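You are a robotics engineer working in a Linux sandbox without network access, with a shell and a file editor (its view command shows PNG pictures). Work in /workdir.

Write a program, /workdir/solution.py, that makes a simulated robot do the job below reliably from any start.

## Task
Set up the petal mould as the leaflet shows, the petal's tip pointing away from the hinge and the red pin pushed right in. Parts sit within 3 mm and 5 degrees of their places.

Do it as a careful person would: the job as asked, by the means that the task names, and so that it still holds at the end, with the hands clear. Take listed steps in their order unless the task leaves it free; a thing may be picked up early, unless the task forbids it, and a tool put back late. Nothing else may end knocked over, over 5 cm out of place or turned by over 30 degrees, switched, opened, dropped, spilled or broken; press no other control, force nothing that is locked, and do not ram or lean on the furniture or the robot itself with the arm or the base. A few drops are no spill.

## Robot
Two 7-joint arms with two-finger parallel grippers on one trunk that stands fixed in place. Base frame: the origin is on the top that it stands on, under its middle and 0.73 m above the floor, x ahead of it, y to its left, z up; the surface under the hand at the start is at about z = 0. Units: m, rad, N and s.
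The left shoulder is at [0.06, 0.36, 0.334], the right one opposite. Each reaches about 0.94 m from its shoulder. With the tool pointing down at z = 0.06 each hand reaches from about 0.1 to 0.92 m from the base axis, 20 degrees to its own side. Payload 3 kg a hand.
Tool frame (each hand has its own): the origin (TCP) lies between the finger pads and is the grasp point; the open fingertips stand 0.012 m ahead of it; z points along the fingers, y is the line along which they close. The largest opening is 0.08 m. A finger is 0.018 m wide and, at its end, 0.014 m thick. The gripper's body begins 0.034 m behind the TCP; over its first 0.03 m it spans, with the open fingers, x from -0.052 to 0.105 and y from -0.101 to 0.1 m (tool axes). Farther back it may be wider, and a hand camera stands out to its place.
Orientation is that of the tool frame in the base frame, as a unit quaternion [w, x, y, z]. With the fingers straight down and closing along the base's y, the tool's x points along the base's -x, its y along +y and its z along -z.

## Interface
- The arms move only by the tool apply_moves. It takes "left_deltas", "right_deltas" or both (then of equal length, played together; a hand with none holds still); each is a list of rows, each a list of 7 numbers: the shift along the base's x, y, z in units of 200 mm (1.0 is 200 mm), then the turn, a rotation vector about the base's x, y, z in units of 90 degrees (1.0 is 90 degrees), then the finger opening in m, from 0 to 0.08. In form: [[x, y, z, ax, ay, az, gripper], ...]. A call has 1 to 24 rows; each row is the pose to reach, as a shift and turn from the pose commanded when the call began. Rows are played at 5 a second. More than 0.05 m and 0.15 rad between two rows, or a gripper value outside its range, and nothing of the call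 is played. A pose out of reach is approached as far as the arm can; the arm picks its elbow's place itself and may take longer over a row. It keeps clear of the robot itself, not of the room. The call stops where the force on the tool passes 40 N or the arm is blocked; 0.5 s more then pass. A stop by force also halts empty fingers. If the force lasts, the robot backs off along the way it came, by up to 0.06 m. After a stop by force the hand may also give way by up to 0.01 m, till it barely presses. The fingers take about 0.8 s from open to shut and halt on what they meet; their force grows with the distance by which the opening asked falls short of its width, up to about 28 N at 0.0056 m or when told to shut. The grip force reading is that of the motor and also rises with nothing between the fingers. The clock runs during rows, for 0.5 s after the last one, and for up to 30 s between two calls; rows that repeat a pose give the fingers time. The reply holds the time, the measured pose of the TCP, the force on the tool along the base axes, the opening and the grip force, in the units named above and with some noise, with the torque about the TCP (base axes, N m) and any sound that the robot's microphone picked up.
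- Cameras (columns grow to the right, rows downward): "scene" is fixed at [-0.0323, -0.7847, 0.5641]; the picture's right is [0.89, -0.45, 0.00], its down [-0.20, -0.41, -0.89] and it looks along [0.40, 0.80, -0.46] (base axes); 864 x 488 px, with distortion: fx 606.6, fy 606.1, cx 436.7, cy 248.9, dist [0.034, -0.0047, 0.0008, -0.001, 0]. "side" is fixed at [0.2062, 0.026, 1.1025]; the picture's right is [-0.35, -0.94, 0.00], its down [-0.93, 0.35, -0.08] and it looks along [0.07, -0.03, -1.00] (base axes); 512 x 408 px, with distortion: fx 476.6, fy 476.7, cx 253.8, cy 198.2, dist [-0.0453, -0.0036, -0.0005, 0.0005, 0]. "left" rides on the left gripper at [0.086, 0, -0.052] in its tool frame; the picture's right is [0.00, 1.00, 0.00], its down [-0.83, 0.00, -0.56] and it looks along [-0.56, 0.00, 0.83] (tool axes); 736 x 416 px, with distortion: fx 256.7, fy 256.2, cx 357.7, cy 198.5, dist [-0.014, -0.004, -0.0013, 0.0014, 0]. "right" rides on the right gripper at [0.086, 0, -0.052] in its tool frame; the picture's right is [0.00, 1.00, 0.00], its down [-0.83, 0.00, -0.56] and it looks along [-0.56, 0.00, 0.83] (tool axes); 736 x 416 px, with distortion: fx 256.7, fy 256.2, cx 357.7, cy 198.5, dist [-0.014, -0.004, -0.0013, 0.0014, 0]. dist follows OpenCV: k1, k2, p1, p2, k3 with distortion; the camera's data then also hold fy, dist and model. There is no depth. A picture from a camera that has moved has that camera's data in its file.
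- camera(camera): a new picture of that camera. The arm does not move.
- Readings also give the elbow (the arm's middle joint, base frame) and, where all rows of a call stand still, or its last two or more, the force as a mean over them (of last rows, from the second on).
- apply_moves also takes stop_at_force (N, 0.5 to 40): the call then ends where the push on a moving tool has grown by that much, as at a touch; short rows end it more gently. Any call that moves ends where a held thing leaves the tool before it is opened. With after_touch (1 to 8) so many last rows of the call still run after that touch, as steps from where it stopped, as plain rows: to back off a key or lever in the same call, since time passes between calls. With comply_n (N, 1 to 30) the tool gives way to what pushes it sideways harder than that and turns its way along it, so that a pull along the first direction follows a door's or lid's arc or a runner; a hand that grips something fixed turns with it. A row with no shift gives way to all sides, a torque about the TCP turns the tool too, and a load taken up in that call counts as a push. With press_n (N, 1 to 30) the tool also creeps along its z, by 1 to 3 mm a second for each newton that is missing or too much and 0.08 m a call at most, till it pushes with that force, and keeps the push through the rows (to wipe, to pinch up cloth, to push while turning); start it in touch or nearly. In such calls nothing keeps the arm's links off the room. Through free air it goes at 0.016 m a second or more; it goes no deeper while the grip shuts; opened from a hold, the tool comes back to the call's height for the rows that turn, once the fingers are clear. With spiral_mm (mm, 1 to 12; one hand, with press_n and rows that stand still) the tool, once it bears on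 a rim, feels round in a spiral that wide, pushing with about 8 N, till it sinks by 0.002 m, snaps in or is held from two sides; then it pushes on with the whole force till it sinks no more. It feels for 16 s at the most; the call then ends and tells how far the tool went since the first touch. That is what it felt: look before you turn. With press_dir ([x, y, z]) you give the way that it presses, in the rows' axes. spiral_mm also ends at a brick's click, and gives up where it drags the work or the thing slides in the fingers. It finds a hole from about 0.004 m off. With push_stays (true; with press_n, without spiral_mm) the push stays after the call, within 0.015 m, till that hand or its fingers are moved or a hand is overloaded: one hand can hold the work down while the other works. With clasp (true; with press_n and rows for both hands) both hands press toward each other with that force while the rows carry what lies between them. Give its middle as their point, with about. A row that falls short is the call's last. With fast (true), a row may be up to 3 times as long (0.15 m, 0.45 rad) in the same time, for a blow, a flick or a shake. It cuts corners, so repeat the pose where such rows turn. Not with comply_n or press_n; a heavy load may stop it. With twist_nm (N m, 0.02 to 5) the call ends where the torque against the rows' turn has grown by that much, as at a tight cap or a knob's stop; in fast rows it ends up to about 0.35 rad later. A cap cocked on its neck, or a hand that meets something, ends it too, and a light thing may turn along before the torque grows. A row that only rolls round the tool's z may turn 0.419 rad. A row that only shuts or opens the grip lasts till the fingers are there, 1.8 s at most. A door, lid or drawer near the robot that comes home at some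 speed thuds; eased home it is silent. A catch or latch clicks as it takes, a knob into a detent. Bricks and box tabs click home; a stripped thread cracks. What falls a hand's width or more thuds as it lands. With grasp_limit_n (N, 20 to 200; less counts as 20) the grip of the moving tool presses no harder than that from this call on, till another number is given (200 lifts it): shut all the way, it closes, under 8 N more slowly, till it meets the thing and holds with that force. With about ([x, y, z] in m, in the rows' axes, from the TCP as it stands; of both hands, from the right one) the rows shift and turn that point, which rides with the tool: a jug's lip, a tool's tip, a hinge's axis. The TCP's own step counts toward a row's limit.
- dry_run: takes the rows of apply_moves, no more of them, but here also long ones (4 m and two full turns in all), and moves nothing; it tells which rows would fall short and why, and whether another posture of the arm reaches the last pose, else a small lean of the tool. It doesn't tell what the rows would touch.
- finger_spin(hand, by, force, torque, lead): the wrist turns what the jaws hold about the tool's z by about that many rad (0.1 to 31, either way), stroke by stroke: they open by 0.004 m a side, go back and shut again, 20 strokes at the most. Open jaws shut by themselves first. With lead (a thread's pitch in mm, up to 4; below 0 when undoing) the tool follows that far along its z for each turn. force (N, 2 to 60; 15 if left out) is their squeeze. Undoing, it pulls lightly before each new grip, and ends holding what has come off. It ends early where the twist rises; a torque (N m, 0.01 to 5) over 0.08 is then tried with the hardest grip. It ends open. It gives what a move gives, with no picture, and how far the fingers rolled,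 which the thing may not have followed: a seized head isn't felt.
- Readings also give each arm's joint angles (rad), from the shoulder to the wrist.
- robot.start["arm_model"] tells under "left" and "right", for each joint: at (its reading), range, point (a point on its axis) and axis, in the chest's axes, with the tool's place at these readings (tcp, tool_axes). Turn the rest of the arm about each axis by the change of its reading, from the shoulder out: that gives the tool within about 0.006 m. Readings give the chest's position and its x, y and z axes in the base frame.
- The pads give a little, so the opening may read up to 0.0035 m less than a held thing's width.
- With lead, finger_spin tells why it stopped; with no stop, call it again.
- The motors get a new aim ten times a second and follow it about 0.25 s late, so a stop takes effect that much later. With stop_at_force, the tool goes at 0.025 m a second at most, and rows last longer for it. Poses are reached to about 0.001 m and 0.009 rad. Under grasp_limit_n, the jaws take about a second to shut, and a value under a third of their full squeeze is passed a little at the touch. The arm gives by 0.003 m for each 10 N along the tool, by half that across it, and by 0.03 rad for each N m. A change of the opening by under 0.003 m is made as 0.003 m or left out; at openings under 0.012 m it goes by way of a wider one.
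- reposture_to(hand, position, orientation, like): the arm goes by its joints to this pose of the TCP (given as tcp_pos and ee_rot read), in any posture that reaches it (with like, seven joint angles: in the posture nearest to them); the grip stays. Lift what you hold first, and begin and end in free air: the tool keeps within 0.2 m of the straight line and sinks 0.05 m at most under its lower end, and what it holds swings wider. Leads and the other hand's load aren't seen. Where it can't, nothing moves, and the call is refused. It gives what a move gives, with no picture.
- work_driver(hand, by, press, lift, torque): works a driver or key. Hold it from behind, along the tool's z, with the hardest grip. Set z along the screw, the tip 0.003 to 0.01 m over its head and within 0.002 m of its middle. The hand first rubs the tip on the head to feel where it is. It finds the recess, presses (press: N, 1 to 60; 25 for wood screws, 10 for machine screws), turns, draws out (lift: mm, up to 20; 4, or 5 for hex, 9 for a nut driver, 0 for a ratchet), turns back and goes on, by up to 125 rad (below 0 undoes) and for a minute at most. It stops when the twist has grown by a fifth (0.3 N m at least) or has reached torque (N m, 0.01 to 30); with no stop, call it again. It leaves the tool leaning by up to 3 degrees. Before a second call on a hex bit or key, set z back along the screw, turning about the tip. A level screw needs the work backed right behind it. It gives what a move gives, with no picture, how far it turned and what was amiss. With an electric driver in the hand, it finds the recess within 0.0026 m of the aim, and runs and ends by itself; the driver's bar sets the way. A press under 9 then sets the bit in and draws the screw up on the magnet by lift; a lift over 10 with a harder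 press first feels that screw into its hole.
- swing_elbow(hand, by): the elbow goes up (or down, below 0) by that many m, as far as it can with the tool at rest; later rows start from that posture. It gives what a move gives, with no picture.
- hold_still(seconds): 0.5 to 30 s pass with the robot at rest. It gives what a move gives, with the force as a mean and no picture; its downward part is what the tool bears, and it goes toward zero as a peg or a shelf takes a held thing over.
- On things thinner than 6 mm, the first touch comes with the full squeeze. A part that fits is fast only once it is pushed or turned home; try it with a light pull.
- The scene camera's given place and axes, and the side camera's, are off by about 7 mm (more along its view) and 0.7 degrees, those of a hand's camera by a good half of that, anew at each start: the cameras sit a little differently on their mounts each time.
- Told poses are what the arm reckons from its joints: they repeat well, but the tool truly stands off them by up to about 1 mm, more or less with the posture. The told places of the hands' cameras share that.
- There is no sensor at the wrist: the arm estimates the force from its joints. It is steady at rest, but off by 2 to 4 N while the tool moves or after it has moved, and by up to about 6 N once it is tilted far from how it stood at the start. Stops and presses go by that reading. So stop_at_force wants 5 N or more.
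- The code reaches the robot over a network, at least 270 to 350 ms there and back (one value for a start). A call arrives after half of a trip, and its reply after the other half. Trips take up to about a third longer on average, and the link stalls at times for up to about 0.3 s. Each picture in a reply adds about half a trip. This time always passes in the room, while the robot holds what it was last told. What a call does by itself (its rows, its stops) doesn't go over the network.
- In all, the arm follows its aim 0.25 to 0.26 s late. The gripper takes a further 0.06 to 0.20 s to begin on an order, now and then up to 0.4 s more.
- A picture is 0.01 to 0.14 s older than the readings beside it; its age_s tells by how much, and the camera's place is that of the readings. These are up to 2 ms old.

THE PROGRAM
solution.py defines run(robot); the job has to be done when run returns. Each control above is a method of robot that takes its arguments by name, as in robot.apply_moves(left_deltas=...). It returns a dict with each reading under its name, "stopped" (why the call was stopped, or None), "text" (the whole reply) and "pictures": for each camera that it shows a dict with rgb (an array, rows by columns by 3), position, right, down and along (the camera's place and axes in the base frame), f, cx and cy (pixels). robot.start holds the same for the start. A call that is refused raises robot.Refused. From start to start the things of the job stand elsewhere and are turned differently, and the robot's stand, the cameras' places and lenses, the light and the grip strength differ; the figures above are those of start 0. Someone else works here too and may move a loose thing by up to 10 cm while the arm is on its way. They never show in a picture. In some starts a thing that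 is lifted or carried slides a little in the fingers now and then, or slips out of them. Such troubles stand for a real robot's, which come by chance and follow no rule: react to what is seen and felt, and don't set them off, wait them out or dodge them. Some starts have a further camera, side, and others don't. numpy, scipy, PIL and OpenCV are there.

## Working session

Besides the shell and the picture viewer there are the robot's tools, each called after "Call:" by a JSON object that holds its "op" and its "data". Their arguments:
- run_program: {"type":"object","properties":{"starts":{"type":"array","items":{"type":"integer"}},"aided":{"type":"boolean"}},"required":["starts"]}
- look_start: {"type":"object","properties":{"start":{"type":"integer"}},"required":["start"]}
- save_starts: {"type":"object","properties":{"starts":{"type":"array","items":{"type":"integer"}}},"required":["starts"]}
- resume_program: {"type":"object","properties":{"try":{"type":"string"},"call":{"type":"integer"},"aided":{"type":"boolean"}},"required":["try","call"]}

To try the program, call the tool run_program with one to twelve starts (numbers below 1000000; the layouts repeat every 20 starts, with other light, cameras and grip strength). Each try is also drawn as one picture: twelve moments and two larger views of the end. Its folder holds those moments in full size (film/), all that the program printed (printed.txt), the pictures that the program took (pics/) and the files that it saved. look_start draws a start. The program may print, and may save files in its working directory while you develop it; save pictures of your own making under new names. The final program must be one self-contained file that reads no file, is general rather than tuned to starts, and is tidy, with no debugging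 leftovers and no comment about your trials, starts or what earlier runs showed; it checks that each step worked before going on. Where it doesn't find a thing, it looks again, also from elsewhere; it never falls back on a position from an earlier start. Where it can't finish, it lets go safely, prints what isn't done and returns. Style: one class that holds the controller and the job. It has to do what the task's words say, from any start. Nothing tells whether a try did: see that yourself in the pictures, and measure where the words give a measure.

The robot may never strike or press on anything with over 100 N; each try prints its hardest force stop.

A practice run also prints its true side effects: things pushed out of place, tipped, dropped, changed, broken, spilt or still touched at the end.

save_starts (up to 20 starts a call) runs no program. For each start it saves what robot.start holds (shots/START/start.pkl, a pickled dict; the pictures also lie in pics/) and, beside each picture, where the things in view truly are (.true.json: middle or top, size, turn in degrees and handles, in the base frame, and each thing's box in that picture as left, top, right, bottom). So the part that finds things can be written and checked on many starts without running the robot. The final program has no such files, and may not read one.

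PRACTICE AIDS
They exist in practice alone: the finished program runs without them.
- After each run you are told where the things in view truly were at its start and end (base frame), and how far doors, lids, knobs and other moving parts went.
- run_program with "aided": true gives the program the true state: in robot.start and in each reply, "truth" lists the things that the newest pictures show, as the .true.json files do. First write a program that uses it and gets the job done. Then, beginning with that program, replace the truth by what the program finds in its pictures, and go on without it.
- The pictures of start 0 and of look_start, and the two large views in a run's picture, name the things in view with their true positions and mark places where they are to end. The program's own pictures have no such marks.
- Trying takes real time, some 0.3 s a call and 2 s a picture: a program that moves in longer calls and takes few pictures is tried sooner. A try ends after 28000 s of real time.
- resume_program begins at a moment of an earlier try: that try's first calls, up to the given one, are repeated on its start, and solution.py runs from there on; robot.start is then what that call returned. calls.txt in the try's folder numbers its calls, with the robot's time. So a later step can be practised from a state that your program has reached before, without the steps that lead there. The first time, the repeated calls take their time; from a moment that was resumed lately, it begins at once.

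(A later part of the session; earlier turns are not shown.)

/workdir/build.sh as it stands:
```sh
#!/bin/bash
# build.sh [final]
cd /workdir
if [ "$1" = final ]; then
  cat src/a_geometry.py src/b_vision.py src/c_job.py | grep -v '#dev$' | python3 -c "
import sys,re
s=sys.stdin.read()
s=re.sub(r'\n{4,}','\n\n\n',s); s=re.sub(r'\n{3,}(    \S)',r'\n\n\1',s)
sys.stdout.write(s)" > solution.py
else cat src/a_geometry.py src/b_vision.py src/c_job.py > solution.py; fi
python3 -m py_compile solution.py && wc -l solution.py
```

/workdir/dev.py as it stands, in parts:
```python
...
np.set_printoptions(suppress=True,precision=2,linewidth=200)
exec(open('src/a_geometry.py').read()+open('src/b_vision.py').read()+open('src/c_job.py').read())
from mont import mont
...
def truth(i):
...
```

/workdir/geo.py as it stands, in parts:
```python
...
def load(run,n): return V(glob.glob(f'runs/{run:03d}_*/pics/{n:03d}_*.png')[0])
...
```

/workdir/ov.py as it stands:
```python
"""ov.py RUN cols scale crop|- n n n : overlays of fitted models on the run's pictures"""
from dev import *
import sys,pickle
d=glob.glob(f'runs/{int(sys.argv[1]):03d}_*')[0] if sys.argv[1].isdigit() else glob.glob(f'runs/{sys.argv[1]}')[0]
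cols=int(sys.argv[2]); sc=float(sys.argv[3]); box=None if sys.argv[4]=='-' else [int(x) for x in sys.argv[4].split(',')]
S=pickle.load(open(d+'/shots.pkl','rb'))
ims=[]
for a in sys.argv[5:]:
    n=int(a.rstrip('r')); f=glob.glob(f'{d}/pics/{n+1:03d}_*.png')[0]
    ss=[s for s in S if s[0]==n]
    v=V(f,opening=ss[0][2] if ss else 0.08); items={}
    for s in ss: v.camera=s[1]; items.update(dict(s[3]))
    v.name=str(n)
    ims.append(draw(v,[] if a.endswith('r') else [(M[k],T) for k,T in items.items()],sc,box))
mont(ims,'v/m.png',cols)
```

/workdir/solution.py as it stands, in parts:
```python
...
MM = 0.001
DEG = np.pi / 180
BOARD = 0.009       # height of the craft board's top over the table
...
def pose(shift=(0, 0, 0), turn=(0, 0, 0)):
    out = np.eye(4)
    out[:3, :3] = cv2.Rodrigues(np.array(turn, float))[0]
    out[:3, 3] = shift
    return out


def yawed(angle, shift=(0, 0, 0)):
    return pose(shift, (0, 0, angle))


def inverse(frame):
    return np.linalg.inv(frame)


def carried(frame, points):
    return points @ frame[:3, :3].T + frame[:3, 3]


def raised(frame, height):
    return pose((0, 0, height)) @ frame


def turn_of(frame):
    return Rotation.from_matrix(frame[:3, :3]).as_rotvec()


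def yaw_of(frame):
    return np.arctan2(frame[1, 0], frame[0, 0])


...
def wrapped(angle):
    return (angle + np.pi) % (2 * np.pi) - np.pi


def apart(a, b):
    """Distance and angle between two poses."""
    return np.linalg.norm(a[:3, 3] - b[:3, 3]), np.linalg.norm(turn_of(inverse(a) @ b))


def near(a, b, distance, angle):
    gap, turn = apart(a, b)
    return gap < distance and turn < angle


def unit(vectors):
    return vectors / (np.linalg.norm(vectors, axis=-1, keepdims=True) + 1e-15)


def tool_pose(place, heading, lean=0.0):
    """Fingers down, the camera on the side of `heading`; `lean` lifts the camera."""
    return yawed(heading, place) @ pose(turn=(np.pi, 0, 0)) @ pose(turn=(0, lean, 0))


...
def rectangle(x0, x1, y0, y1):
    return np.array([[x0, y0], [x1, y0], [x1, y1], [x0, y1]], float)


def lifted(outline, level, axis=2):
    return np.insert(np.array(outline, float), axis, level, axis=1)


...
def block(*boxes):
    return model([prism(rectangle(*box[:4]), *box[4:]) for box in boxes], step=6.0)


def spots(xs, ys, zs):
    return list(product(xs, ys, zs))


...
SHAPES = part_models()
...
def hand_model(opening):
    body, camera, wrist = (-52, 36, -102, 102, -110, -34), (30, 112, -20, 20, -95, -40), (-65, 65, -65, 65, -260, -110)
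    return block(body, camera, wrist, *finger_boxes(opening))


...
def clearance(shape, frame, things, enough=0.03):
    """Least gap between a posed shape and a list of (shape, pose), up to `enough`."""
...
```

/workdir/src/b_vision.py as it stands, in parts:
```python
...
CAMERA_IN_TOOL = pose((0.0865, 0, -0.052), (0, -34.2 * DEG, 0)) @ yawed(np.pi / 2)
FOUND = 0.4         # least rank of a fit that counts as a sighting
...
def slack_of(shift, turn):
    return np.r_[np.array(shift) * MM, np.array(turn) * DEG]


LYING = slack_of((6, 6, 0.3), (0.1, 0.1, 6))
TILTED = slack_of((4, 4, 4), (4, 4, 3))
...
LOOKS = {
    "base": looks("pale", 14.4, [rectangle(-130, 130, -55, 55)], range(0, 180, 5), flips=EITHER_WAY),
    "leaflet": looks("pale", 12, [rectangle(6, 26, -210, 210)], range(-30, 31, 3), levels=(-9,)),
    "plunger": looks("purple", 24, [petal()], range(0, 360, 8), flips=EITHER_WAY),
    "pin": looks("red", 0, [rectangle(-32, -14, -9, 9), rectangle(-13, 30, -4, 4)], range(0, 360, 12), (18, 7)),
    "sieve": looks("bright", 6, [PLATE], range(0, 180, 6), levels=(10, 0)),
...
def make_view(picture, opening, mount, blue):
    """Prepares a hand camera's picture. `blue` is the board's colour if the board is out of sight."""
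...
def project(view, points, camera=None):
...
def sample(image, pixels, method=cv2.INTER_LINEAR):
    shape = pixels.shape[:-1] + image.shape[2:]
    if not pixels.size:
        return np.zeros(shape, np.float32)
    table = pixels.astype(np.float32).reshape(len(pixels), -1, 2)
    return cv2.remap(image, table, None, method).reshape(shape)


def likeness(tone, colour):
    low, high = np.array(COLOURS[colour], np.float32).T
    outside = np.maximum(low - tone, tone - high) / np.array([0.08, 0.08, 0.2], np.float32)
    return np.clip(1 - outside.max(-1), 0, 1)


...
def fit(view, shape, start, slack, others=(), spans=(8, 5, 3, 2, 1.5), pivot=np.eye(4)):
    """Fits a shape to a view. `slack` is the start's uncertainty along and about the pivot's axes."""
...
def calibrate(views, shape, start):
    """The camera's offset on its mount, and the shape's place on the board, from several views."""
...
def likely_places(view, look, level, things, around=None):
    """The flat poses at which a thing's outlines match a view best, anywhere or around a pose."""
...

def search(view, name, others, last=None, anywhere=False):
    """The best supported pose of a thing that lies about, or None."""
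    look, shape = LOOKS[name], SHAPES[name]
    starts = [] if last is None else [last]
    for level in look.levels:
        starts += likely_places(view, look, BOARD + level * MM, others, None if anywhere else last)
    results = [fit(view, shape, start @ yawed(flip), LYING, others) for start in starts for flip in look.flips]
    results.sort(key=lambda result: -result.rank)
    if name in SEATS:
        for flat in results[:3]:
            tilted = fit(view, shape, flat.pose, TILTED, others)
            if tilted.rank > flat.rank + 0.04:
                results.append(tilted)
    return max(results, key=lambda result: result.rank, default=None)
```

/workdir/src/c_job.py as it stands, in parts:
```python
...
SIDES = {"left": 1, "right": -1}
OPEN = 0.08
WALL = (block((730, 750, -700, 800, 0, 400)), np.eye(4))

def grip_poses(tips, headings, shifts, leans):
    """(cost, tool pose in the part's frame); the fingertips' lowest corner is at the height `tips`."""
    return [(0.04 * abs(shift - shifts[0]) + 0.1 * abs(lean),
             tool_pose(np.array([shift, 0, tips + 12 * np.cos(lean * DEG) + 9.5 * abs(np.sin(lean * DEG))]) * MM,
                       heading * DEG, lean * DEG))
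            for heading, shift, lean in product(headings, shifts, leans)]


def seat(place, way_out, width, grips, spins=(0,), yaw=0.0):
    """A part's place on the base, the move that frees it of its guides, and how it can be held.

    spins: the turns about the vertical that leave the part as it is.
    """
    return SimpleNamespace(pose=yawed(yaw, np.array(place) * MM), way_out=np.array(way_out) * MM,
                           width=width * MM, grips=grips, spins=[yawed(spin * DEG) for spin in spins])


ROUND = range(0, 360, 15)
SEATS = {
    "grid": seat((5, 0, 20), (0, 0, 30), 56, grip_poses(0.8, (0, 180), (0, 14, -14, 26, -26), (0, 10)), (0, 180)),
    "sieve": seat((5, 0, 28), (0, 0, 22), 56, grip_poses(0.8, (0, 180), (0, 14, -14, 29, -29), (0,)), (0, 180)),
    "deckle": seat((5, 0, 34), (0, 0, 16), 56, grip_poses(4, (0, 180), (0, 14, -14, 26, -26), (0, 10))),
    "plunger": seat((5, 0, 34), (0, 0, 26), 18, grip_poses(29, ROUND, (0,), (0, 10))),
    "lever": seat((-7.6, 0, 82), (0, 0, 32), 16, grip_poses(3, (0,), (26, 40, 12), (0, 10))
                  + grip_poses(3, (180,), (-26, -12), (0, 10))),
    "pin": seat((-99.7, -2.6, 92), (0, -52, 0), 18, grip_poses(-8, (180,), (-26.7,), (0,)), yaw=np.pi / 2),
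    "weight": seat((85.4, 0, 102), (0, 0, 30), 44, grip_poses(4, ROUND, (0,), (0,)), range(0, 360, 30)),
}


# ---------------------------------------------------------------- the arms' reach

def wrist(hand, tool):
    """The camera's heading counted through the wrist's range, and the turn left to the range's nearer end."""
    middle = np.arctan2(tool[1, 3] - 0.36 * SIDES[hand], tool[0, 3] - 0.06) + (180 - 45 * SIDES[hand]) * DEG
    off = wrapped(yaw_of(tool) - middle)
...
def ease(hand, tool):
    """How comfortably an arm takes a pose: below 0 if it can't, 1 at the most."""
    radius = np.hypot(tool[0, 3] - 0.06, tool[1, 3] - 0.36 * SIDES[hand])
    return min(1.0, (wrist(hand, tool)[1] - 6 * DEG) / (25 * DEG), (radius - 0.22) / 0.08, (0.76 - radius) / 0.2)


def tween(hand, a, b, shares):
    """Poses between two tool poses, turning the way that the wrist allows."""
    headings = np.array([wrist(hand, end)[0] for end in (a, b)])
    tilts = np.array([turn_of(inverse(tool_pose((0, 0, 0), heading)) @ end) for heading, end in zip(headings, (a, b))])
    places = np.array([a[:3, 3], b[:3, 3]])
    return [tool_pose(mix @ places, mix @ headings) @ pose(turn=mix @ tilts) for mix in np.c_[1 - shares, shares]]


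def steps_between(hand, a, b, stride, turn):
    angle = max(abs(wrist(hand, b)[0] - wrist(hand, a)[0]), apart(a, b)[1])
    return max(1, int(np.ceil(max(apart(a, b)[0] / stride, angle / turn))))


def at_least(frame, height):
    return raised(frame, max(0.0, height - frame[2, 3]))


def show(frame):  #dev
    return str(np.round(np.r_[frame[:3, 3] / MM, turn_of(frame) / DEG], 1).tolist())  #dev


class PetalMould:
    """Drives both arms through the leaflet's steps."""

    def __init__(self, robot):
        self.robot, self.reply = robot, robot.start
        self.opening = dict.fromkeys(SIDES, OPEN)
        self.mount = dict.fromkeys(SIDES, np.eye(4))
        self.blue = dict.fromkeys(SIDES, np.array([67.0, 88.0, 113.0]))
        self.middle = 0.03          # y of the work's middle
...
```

View /workdir/v/m.png

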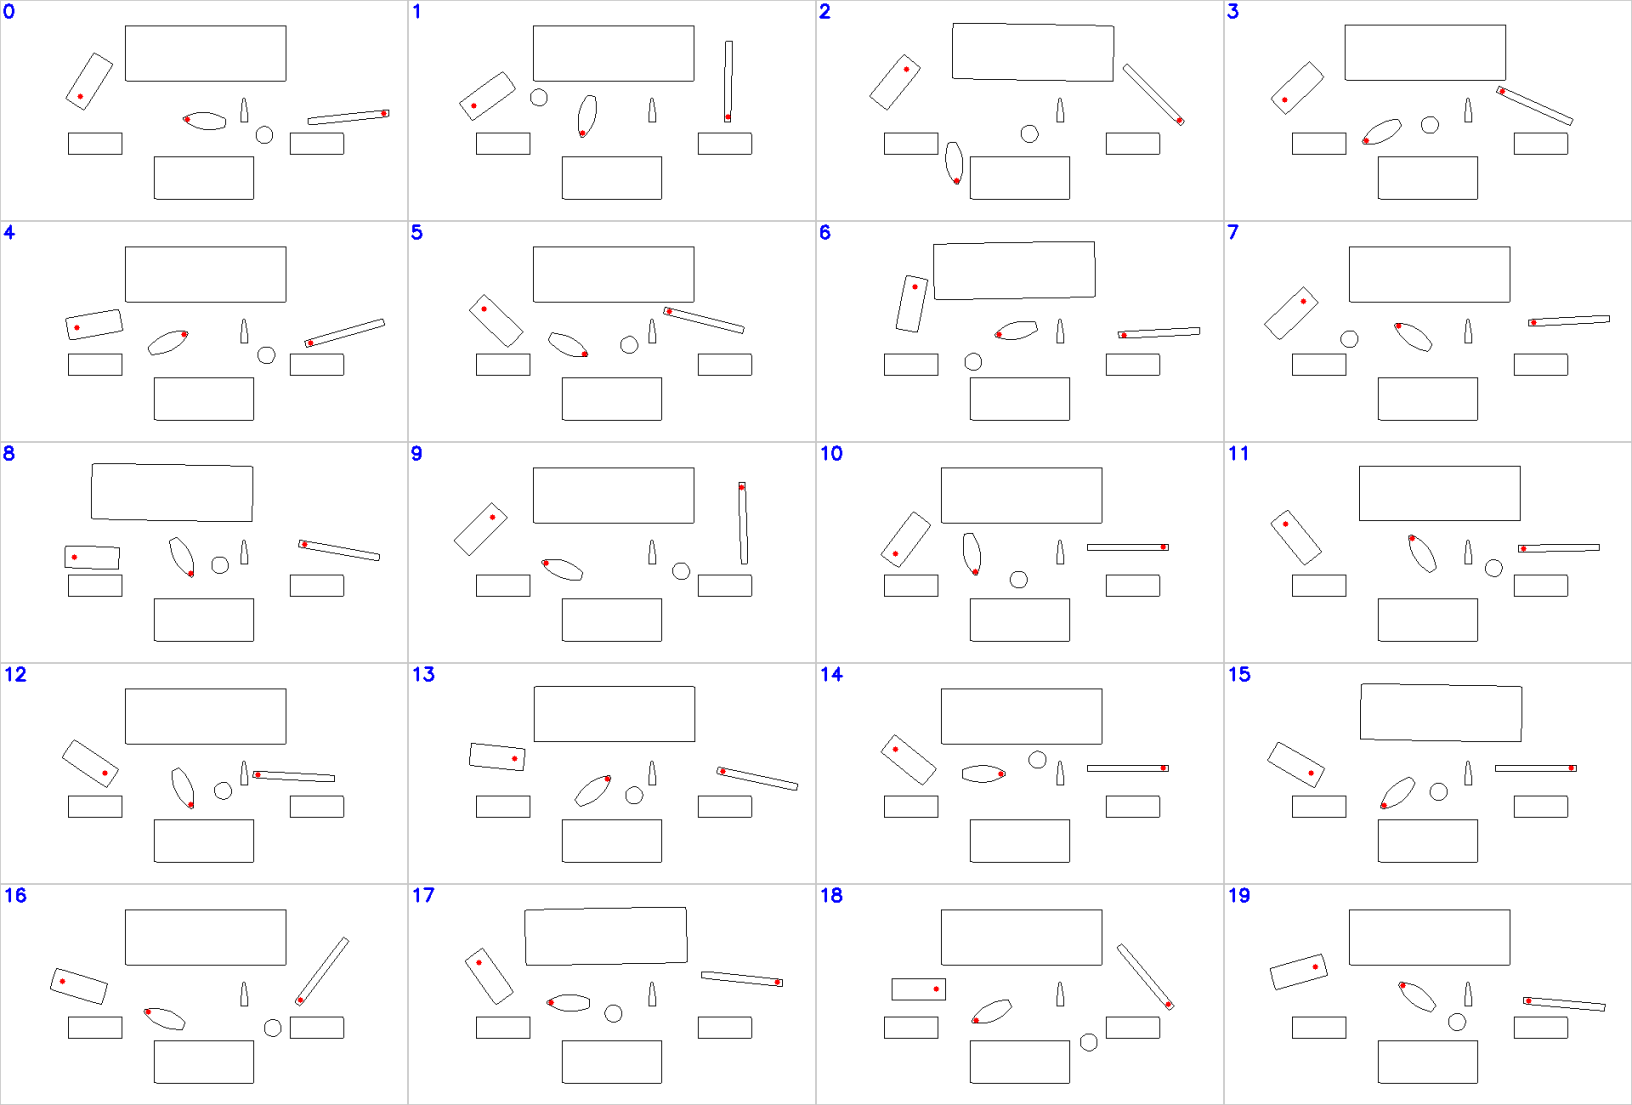

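```bash
cd /workdir && ls runs/006_start7/pics | grep png | tr '\n' ' '; grep camera runs/006_start7/calls.txt | cut -d' ' -f1 | tr '\n' ' '
```

```text
000_left.png 000_right.png 000_scene.png 000_side.png 006_left.png 007_right.png 008_left.png 012_left.png 014_left.png 017_right.png 021_right.png 023_right.png 027_left.png 028_right.png 031_left.png 039_left.png 050_left.png 051_right.png 055_left.png 062_left.png 073_left.png 074_right.png 077_left.png 084_left.png 093_left.png 097_left.png 102_left.png 106_left.png 112_left.png 117_left.png 120_left.png 121_right.png 124_right.png 130_right.png 138_right.png 142_right.png 147_right.png 149_right.png 154_right.png 157_left.png 158_right.png 160_left.png 167_left.png 176_left.png 5 6 7 9 11 13 15 17 19 20 22 28 37 38 40 46 55 56 58 64 72 76 80 84 89 94 96 97 99 105 112 116 120 122 127 129 130 132 138 146 
```

```bash
cd /workdir && python3 - <<'EOF'
s=open('ov.py').read()
s=s.replace("ims=[]","cams=[int(l.split()[0]) for l in open(d+'/calls.txt') if 'camera' in l]\npics=[f for f in sorted(glob.glob(d+'/pics/*.png'),key=lambda f:int(f.split('/')[-1].split('_')[0])) if '/000_' not in f]\nims=[]")
s=s.replace("f=glob.glob(f'{d}/pics/{n+1:03d}_*.png')[0]","f=pics[cams.index(n)]")
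open('ov.py','w').write(s)
EOF
python3 ov.py 6 2 1 - 46 72 112 127 138 146
```

```text
(no output)
```

View /workdir/v/m.png

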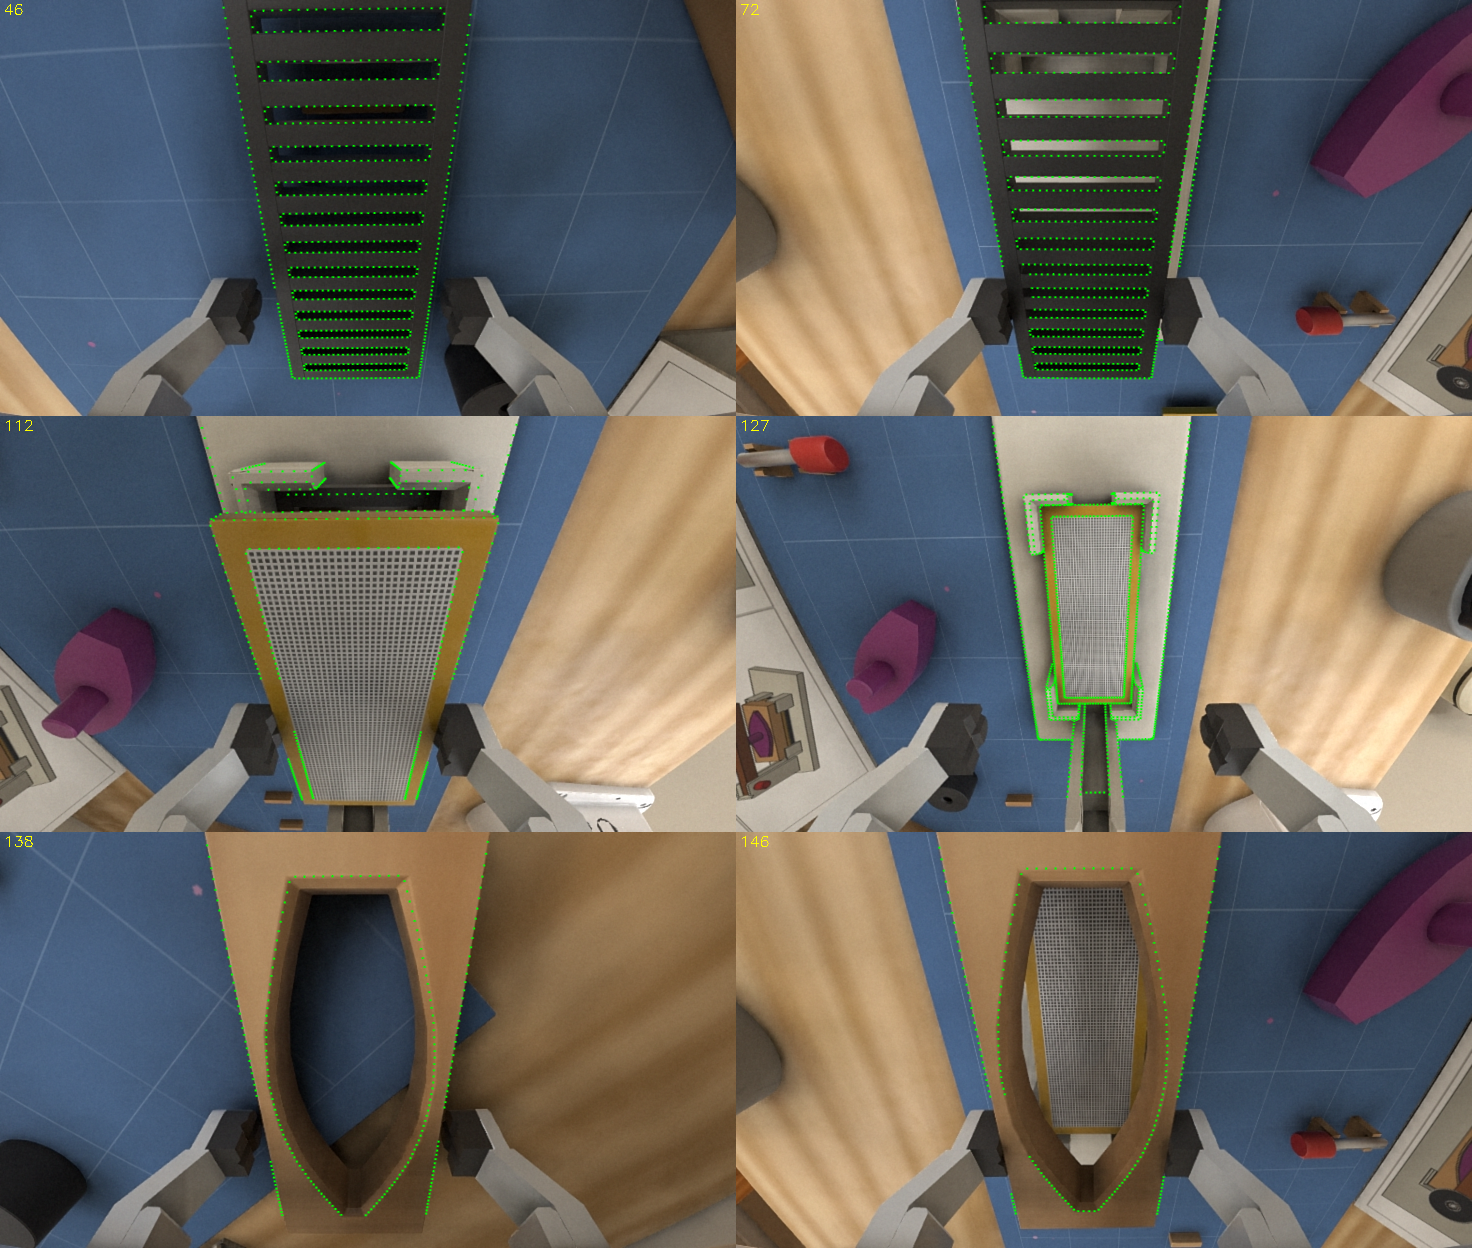

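```bash
cd /workdir && python3 - <<'EOF'
b=open('src/b_vision.py').read()
i=b.index('def search(')
b=b[:i]+'''def flattened(frame, levels):
    level = min(levels, key=lambda level: abs(BOARD + level * MM - frame[2, 3]))
    return yawed(yaw_of(frame), (*frame[:2, 3], BOARD + level * MM))


def search(view, name, others, last=None, anywhere=False, levels=()):
    """The best supported pose of a thing that lies about, or None. `levels` are further heights to try."""
    look, shape = LOOKS[name], SHAPES[name]
    starts = [] if last is None else [flattened(last, look.levels)]
    for level in (*look.levels, *levels):
        starts += likely_places(view, look, BOARD + level * MM, others, None if anywhere else last)
    results = [fit(view, shape, start @ yawed(flip), LYING, others) for start in starts for flip in look.flips]
    results.sort(key=lambda result: -result.rank)
    if name in SEATS:
        for start in [result.pose for result in results[:3]] + ([] if last is None else [last]):
            results.append(fit(view, shape, start, TILTED, others))
            results[-1].rank -= 0.08
    return max(results, key=lambda result: result.rank, default=None)
'''
open('src/b_vision.py','w').write(b)

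c=open('src/c_job.py').read()
i=c.index('def grip_poses'); j=c.index('# ---------------------------------------------------------------- the arms')
c=c[:i]+'''def grip_poses(tips, headings, shifts, leans):
    """(cost, tool pose in the part's frame). The first of the tips and of the shifts is the best.

    tips: height of the fingers' lowest corner. shifts: along the part, towards the camera's side.
    """
    return [(0.02 * abs(tip - tips[0]) + 0.01 * abs(shift - shifts[0]) + 0.02 * abs(lean),
             yawed(heading * DEG) @ tool_pose(
                 np.array([shift, 0, tip + 12 * np.cos(lean * DEG) + 9.5 * abs(np.sin(lean * DEG))]) * MM, 0, lean * DEG))
            for tip, heading, shift, lean in product(tips, headings, shifts, leans)]


def seat(place, way_out, width, grips, spins=(0,), yaw=0.0):
    """A part's place on the base, the move that frees it of its guides, and how it can be held.

    spins: the turns about the vertical that leave the part as it is.
    """
    return SimpleNamespace(pose=yawed(yaw, np.array(place) * MM), way_out=np.array(way_out) * MM,
                           width=width * MM, grips=grips, spins=[yawed(spin * DEG) for spin in spins])


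ROUND, ENDS, ALONG = range(0, 360, 15), (0, 180), (0, 14, -14, 26, -26, 40, -40)
SEATS = {
    "grid": seat((5, 0, 20), (0, 0, 30), 56, grip_poses((-2.5, 0.8), ENDS, ALONG, (0, 10)), ENDS),
    "sieve": seat((5, 0, 28), (0, 0, 22), 56, grip_poses((0.8,), ENDS, ALONG + (-30,), (0,)), ENDS),
    "deckle": seat((5, 0, 34), (0, 0, 16), 56, grip_poses((4,), ENDS, ALONG, (0, 10, -10))),
    "plunger": seat((5, 0, 34), (0, 0, 26), 18, grip_poses((29,), ROUND, (0,), (0, 10))),
    "lever": seat((-7.6, 0, 82), (0, 0, 32), 16, grip_poses((3,), ENDS, (26, 40, 12), (0, 10))),
    "pin": seat((-99.7, -2.6, 92), (0, -52, 0), 18, grip_poses((-8,), (180,), (26.7,), (0,)), yaw=np.pi / 2),
    "weight": seat((85.4, 0, 102), (0, 0, 30), 44, grip_poses((4,), ROUND, (0,), (0,)), ROUND),
}
STANDS = {"grid": (-50, 50, -20, 20, -10, 0), "sieve": (-50, 50, -20, 20, -10, 0), "pin": (-12, 25, -9, 9, -18, 3)}
FINGERTIPS = np.array(spots((-9, 9), (-1, 1), (12,))) * MM


'''+c[j:]
i=c.index('class PetalMould')
c=c[:i]+'''def grade(r):  #dev
    return f"rank {r.rank:.2f} e {r.edges:.2f} c {r.colour:.2f} s {r.share:.2f}"  #dev


class PetalMould:
    """Drives both arms through the leaflet's steps."""

    def __init__(self, robot):
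        self.robot, self.reply = robot, robot.start
        self.aimed = {hand: self.tool(hand) for hand in SIDES}
        self.opening = dict.fromkeys(SIDES, OPEN)
        self.mount = dict.fromkeys(SIDES, np.eye(4))
        self.blue = dict.fromkeys(SIDES, np.array([67.0, 88.0, 113.0]))
        self.middle = 0.03          # y of the work's middle
        self.views = []             # the newest overview
        self.where = {}             # poses of the things that lie about
        self.seated = {}            # poses on the base of the parts that are in place
        self.stands = {}            # what the raised parts rest on
        self.held = None            # the part in the fingers: name, hand, pose in the tool, where it lay
        self.logfile = open("log.txt", "w", buffering=1)  #dev
        self.count = 0  #dev
        self.shots = []  #dev

    def log(self, *words):  #dev
        print(f"[{self.count} {self.reply['clock']:.0f}s]", *words, file=self.logfile)  #dev

    def shot(self, view, *items):  #dev
        import pickle  #dev
        self.shots.append((view.number, view.camera, view.opening, items))  #dev
        pickle.dump(self.shots, open("shots.pkl", "wb"))  #dev

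    def save_state(self):  #dev
        import pickle  #dev
        pickle.dump({k: getattr(self, k) for k in "aimed opening mount blue middle where seated stands count".split()}, open(f"state{self.count}.pkl", "wb"))  #dev
        self.log("state saved")  #dev

    # ------------------------------------------------------------ moving

    def tool(self, hand):
        frame = pose(self.reply[hand + "_tcp_pos"])
        frame[:3, :3] = Rotation.from_quat(np.roll(self.reply[hand + "_ee_rot"], -1)).as_matrix()
        return frame

    def width(self, hand):
        return self.reply[hand + "_gripper_width"]

    def play(self, hand, poses, **options):
        """Plays tool poses as one call. True if nothing stopped it."""
        start = self.aimed[hand]
        rows = [np.r_[(goal[:3, 3] - start[:3, 3]) / 0.2, turn_of(goal @ inverse(start)) / (np.pi / 2),
                      self.opening[hand]].tolist() for goal in poses]
        self.reply = self.robot.apply_moves(**{hand + "_deltas": rows}, **options)
        self.count += 1  #dev
        self.log("  move", hand, len(rows), show(self.tool(hand)), "err", show(pose(self.tool(hand)[:3, 3] - poses[-1][:3, 3], turn_of(self.tool(hand) @ inverse(poses[-1])))), "F", self.reply[hand + "_force"], "w", self.reply[hand + "_gripper_width"], "q7", self.reply[hand + "_joint angles"][6], "q3", self.reply[hand + "_joint angles"][2], self.reply["stopped"] or "")  #dev
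        for line in self.reply["text"].split("\\n"):  #dev
            if not line.startswith(("clock", "left_", "right_", "chest", "stopped")):  #dev
                self.log("   TEXT", line[:300])  #dev
        arrived = not self.reply["stopped"] and near(self.tool(hand), poses[-1], 3 * MM, 2 * DEG)
        self.aimed[hand] = poses[-1] if arrived else self.tool(hand)
        return not self.reply["stopped"]

    def glide(self, hand, goal, **options):
        """A straight move that starts and ends gently. True if it got there."""
        start = self.aimed[hand]
        pieces = -(-steps_between(hand, start, goal, 0.032, 0.12) // 21)
        for stop in tween(hand, start, goal, np.arange(1, pieces + 1) / pieces):
            count = min(steps_between(hand, self.aimed[hand], stop, 0.032, 0.12), 21) + 2
            rise = np.arange(1, count + 1)
            shares = np.cumsum(np.minimum(np.minimum(rise, rise[::-1]), 3))
            poses = tween(hand, self.aimed[hand], stop, np.r_[shares / shares[-1], 1])
            if not self.play(hand, poses, **options) or not near(self.tool(hand), stop, 5 * MM, 3 * DEG):
                return False
        return True

    def set_fingers(self, hand, opening):
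        self.opening[hand] = round(min(opening, OPEN), 3)
        self.play(hand, [self.aimed[hand]])

    def things(self, *without):
        """(shape, pose) of all that is known to lie about or to sit on the base."""
        poses = {**self.where, **{name: self.where["base"] @ on for name, on in self.seated.items()}}
        return [(SHAPES[name], frame) for name, frame in poses.items() if name not in without]

    def obstacles(self, hand, *without):
        other = "left" if hand == "right" else "right"
        stands = [stand for name, stand in self.stands.items()
                  if not (name in without and name in self.where and near(stand[1], self.where[name], 0.01, np.inf))]
        return self.things(*without) + stands + [WALL, (hand_model(OPEN), self.tool(other))]

    def is_free(self, hand, stops, margin):
        obstacles = self.obstacles(hand)
        riders = [(hand_model(round(self.width(hand), 2)), np.eye(4))]
        if self.held:
            riders.append((SHAPES[self.held.name], self.held.pose))
        for a, b in zip(stops, stops[1:]):
            for tool in tween(hand, a, b, np.linspace(0, 1, steps_between(hand, a, b, 0.015, 0.12) + 1)):
                if any(clearance(shape, tool @ on, obstacles, margin) < margin for shape, on in riders):
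                    return False
        return True

    def travel(self, hand, goal):
        """Up, across and down to a pose, by the lowest way that is free. True if it got there."""
        start, margin = self.aimed[hand], 0.012 if self.held else 0.02
        for height in np.arange(min(start[2, 3], goal[2, 3]), 0.36, 0.015):
            a, b = at_least(start, height), at_least(goal, height)
            halfway = tween(hand, a, b, np.array([0.5]))[0]
            inward = pose((min(0.0, 0.38 - halfway[0, 3]), 0, 0))
            for stops in ([a, b], [a, inward @ halfway, b]):
                if self.is_free(hand, stops, margin):
                    return all(near(self.aimed[hand], stop, MM, DEG / 2) or self.glide(hand, stop)
                               for stop in stops + [goal])
        self.log("no way", hand, show(goal))  #dev
        return False

    def station(self, hand):
        return tool_pose((0.38, self.middle + 0.31 * SIDES[hand], 0.28), np.pi, 15 * DEG)

    def withdraw(self):
        for hand in SIDES:
            self.travel(hand, self.station(hand))
            if self.opening[hand] < OPEN:
                self.set_fingers(hand, OPEN)

    # ------------------------------------------------------------ seeing

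    def look(self, hand):
        picture = self.robot.camera(camera=hand)["pictures"][hand]
        view = make_view(picture, self.width(hand), self.mount[hand], self.blue[hand])
        self.blue[hand] = view.blue
        self.count += 1  #dev
        view.number, view.opening = self.count, self.width(hand)  #dev
        return view

    def spot(self, name, views, anywhere=False):
        """Looks for a thing in the views and notes where it lies. True if it shows."""
        others = self.things(name, *self.seated) if name == "base" else self.things(name)
        results = [search(view, name, others, self.where.get(name), anywhere) for view in views]
        best = max(filter(None, results), key=lambda result: result.rank, default=None)
        for view, r in zip(views, results):  #dev
            if r is best and r:  #dev
                self.log("spot", name, view.number, show(r.pose), grade(r), "MOVED" if name in self.where and not near(r.pose, self.where[name], 0.008, 3) else "")  #dev
                self.shot(view, (name, r.pose))  #dev
        if best is None or best.rank < FOUND:
            return False
        self.where[name] = best.pose
        return True

    def survey(self):
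        """Takes both hands to their stations and finds all that still lies about."""
        self.withdraw()
        self.views = [self.look(hand) for hand in SIDES]
        for name in LOOKS:
            if name in self.seated or (name in self.where and self.spot(name, self.views)):
                continue
            if not self.spot(name, self.views, anywhere=True) and name in SEATS:
                self.where.pop(name, None)

    def calibrate_hand(self, hand):
        """Finds how a hand's camera sits on its mount, from three views of the base."""
        for _ in range(3):
            views = [self.look(hand)]
            self.spot("base", views)
            x, y = self.where["base"][:2, 3]
            for goal in (tool_pose((x + 0.015, y, 0.17), np.pi, 10 * DEG),
                         tool_pose((x, y, 0.17), np.pi - SIDES[hand] * np.pi / 2)):
                self.travel(hand, goal)
                views.append(self.look(hand))
            mount, base, quality = calibrate(views, SHAPES["base"], flattened(self.where["base"], (0,)))
            self.log("calibrated", hand, show(mount), show(base), round(quality, 2))  #dev
            self.withdraw()
            if quality > 0.65:
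                self.mount[hand], self.where["base"] = mount, base
                return
        raise RuntimeError(f"the {hand} camera could not be calibrated")

    def prepare(self):
        for hand in SIDES:
            self.glide(hand, at_least(pose((0.38 - self.aimed[hand][0, 3], 0, 0)) @ self.aimed[hand], 0.28))
        self.survey()
        if "base" not in self.where:
            raise RuntimeError("the mould's base was not found")
        self.middle = self.where["base"][1, 3]
        self.withdraw()
        for hand in SIDES:
            self.calibrate_hand(hand)
        self.survey()
        self.stands = {name: (block(box), self.where[name]) for name, box in STANDS.items() if name in self.where}

    def see_base(self, view):
        """Measures the base anew. True if enough of it shows where it was."""
        others = self.things("base")
        if self.held:
            others.append((SHAPES[self.held.name], view.tool @ self.held.pose))
        result = fit(view, SHAPES["base"], flattened(self.where["base"], (0,)), slack_of((3, 3, 0.3), (0.03, 0.03, 1)), others)
        self.log("base", view.number, show(result.pose), grade(result))  #dev
        self.shot(view, ("base", result.pose))  #dev
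        good = result.edges > 0.55 and result.share > 0.2
        if good:
            self.where["base"] = result.pose
        return good

    def see_held(self, view):
        """Measures how the part sits in the fingers, which leave it free to slide and to pitch."""
        held = self.held
        slides = [pose((x * MM, 0, 0), (0, pitch * DEG, 0)) for x, pitch in product((0, 6, -6), (0, 7, -7))]
        results = [fit(view, SHAPES[held.name], view.tool @ slide @ held.pose, slack_of((4, 0.5, 3), (0.5, 3, 0.7)),
                       pivot=inverse(held.pose)) for slide in slides]
        results[0].rank += 0.02
        best = max(results, key=lambda result: result.rank)
        seen = inverse(view.tool) @ best.pose
        self.log("held", view.number, "slid", show(seen @ inverse(held.pose)), grade(best), results.index(best))  #dev
        self.shot(view, (held.name, best.pose))  #dev
        if best.edges > 0.45:
            held.pose = seen
        return best.edges > 0.45

    # ------------------------------------------------------------ choosing a grip

    def merit(self, name, hand, tool, spare, *without):
        """How good a place for a gripping hand this is: below 0 if it is none, 2 at the most."""
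        comfort = ease(hand, tool)
        if comfort < 0:
            return comfort
        shape = hand_model(round(min(SEATS[name].width + spare, OPEN), 3))
        room = (clearance(shape, tool, self.obstacles(hand, name, *without), 0.012) - 0.003) / 0.009
        return room if room < 0 else room + comfort

    def goal(self, name):
        return self.where["base"] @ SEATS[name].pose

    def off_seat(self, name, frame):
        """Distance and angle of a pose from the part's seat."""
        return min((apart(self.goal(name) @ spin, frame) for spin in SEATS[name].spins), key=lambda gap: gap[1])

    def ways_in(self, name):
        """The ways to hold a part as it is put in its seat."""
        ways, known = [], {}
        for hand, (cost, grip) in product(SIDES, SEATS[name].grips):
            options = []
            for spin in SEATS[name].spins:
                key = (hand, (np.round(spin @ grip, 5) + 0.0).tobytes())
                if key not in known:
                    known[key] = self.merit(name, hand, self.goal(name) @ spin @ grip, 0.010, *self.seated)
                options.append((known[key], -abs(wrapped(yaw_of(self.goal(name) @ spin @ grip) + np.pi / 2)), spin))
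            merit, _, spin = max(options, key=lambda option: option[:2])
            if merit >= 0:
                ways.append(SimpleNamespace(hand=hand, grip=grip, spin=spin, merit=merit - cost))
        return ways

    def best_pick(self, name, lying, ways):
        """The best of the ways to hold a part that can also take it where it lies, or None."""
        floor = min(BOARD, carried(lying, SHAPES[name].sparse)[:, 2].min()) - 0.5 * MM
        under = self.seated if self.off_seat(name, lying)[0] < 0.03 else ()
        best, top = None, -np.inf
        for way, (spare, cost) in product(ways, ((0.016, 0.0), (0.008, 0.5))):
            tool = lying @ way.grip
            if way.merit + 2 - cost > top and carried(tool, FINGERTIPS)[:, 2].min() > floor:
                merit = self.merit(name, way.hand, tool, spare, *under)
                if merit >= 0 and way.merit + merit - cost > top:
                    top = way.merit + merit - cost
                    best = SimpleNamespace(**{**vars(way), "spare": spare, "merit": top})
        return best

    def free_spots(self, name):
        """Poses on bare board with room around them, the nearest to the part first."""
        shape, obstacles = SHAPES[name], self.things(name) + list(self.stands.values())
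        low, high = shape.sparse.min(0) - 5 * MM, shape.sparse.max(0) + 5 * MM
        footprint = np.array(spots(np.linspace(low[0], high[0], 7), (low[1], 0, high[1]), (0,)))
        places = spots(np.arange(0.24, 0.49, 0.02), self.middle + np.arange(-0.38, 0.39, 0.02), (BOARD,))
        for place in sorted(places, key=lambda place: np.linalg.norm(place - self.where[name][:3, 3])):
            for yaw in np.arange(0, 360, 30) * DEG:
                points = carried(yawed(yaw, place), footprint)
                blue = [likeness(sample(view.tone, project(view, points)), "blue") for view in self.views]
                frame = yawed(yaw, np.array(place) - (0, 0, shape.sparse[:, 2].min()))
                if np.max(blue, axis=0).min() > 0.5 and clearance(shape, frame, obstacles, 0.03) >= 0.025:
                    yield frame

    def way_aside(self, name):
        """A way to move a part to a spot from which it can be put in its seat, or None."""
        ways_in, picks = self.ways_in(name), []
        for hand, (cost, grip) in product(SIDES, SEATS[name].grips):
            picks.append(self.best_pick(name, self.where[name], [SimpleNamespace(hand=hand, grip=grip, merit=-cost)]))
        picks = sorted(filter(None, picks), key=lambda way: -way.merit)
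        best, top, count = None, -np.inf, 0
        for frame in self.free_spots(name) if picks else ():
            later = self.best_pick(name, frame, ways_in)
            way = later and self.best_pick(name, frame, picks)
            if way:
                count += 1
                if way.merit + later.merit - 0.02 * count > top:
                    best, top = way, way.merit + later.merit - 0.02 * count
                    best.spot = frame
                if count == 25:
                    break
        return best

    # ------------------------------------------------------------ handling a part

    def holds(self):
        return abs(self.width(self.held.hand) - SEATS[self.held.name].width + 1.5 * MM) < 3.5 * MM

    def approach(self, name, ways):
        """Goes over a part and looks at it from close by. The way to take it from there, or None."""
        way = self.best_pick(name, self.where[name], ways)
        for _ in range(3):
            if way is None:
                break
            hand, lying = way.hand, self.where[name]
            self.log("way", name, hand, show(way.grip), way.spare, round(way.merit, 2))  #dev
            over = tool_pose(lying[:3, 3] + (0, 0, way.grip[2, 3] + 0.075), yaw_of(lying @ way.grip), 10 * DEG)
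            if not self.travel(hand, over) or not self.spot(name, [self.look(hand)]):
                break
            way = self.best_pick(name, self.where[name], [way for way in ways if way.hand == hand])
            if way and near(over, self.where[name] @ way.grip, 0.1, 40 * DEG):
                return way
        return None

    def pick(self, name, ways):
        """Grips and lifts a part. The way in which it is held, or None."""
        way = self.approach(name, ways)
        if way is None:
            return None
        hand, opening = way.hand, SEATS[name].width + way.spare
        self.set_fingers(hand, opening)
        if not self.glide(hand, raised(self.where[name] @ way.grip, 0.04)):
            return None
        self.glide(hand, self.where[name] @ way.grip, stop_at_force=8)
        view = self.look(hand)
        seen = fit(view, SHAPES[name], self.where[name], slack_of((2, 2, 1), (0.5, 0.5, 1)), self.things(name))
        self.log("check", view.number, show(inverse(self.where[name]) @ seen.pose), grade(seen))  #dev
        self.shot(view, (name, seen.pose))  #dev
        if seen.edges > 0.5 and near(self.tool(hand), seen.pose @ way.grip, 4 * MM, 4 * DEG):
            self.where[name] = seen.pose
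            if not near(self.tool(hand), seen.pose @ way.grip, 1.3 * MM, 1.5 * DEG):
                self.glide(hand, seen.pose @ way.grip, stop_at_force=8)
            self.set_fingers(hand, 0.0)
            self.held = SimpleNamespace(name=name, hand=hand, pose=inverse(self.tool(hand)) @ seen.pose, lay=seen.pose)
            if self.holds() and self.glide(hand, raised(self.aimed[hand], 0.02)) and self.holds():
                del self.where[name]
                return way
            self.held = None
            self.set_fingers(hand, opening)
        self.glide(hand, raised(self.aimed[hand], 0.04))
        return None

    def let_go(self):
        """Opens the fingers a little and lifts them off the part."""
        name, hand = self.held.name, self.held.hand
        self.where[name] = self.tool(hand) @ self.held.pose
        self.held = None
        self.set_fingers(hand, SEATS[name].width + 0.010)
        self.glide(hand, raised(self.aimed[hand], 0.04))

    def put_down(self, frame):
        """Sets the held part down at a pose. False if it is still in the fingers."""
        hand = self.held.hand
        if self.travel(hand, raised(frame, 0.02) @ inverse(self.held.pose)):
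            self.see_held(self.look(hand))
            self.glide(hand, raised(frame, 0.015) @ inverse(self.held.pose))
            self.glide(hand, raised(frame, -1.5 * MM) @ inverse(self.held.pose), stop_at_force=6)
        elif self.holds():
            return False
        self.let_go()
        return True

    def aim(self, spin, offset):
        """The tool's pose that puts the held part at an offset, in the base's axes, from its seat."""
        return self.where["base"] @ pose(offset) @ SEATS[self.held.name].pose @ spin @ inverse(self.held.pose)

    def line_up(self, spin):
        """Measures the base from beside it, then brings the held part in front of its guides."""
        hand, out = self.held.hand, SEATS[self.held.name].way_out
        beside = out + ((0, 0.0, 0.03) if self.held.name == "pin" else (0, 0.075, 0.03))
        for _ in range(3):
            if not self.travel(hand, self.aim(spin, beside)):
                return False
            view = self.look(hand)
            if not self.see_held(view):
                return False
            if self.see_base(view):
                break
            self.spot("base", [self.look(either) for either in SIDES], anywhere=True)
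        else:
            return False
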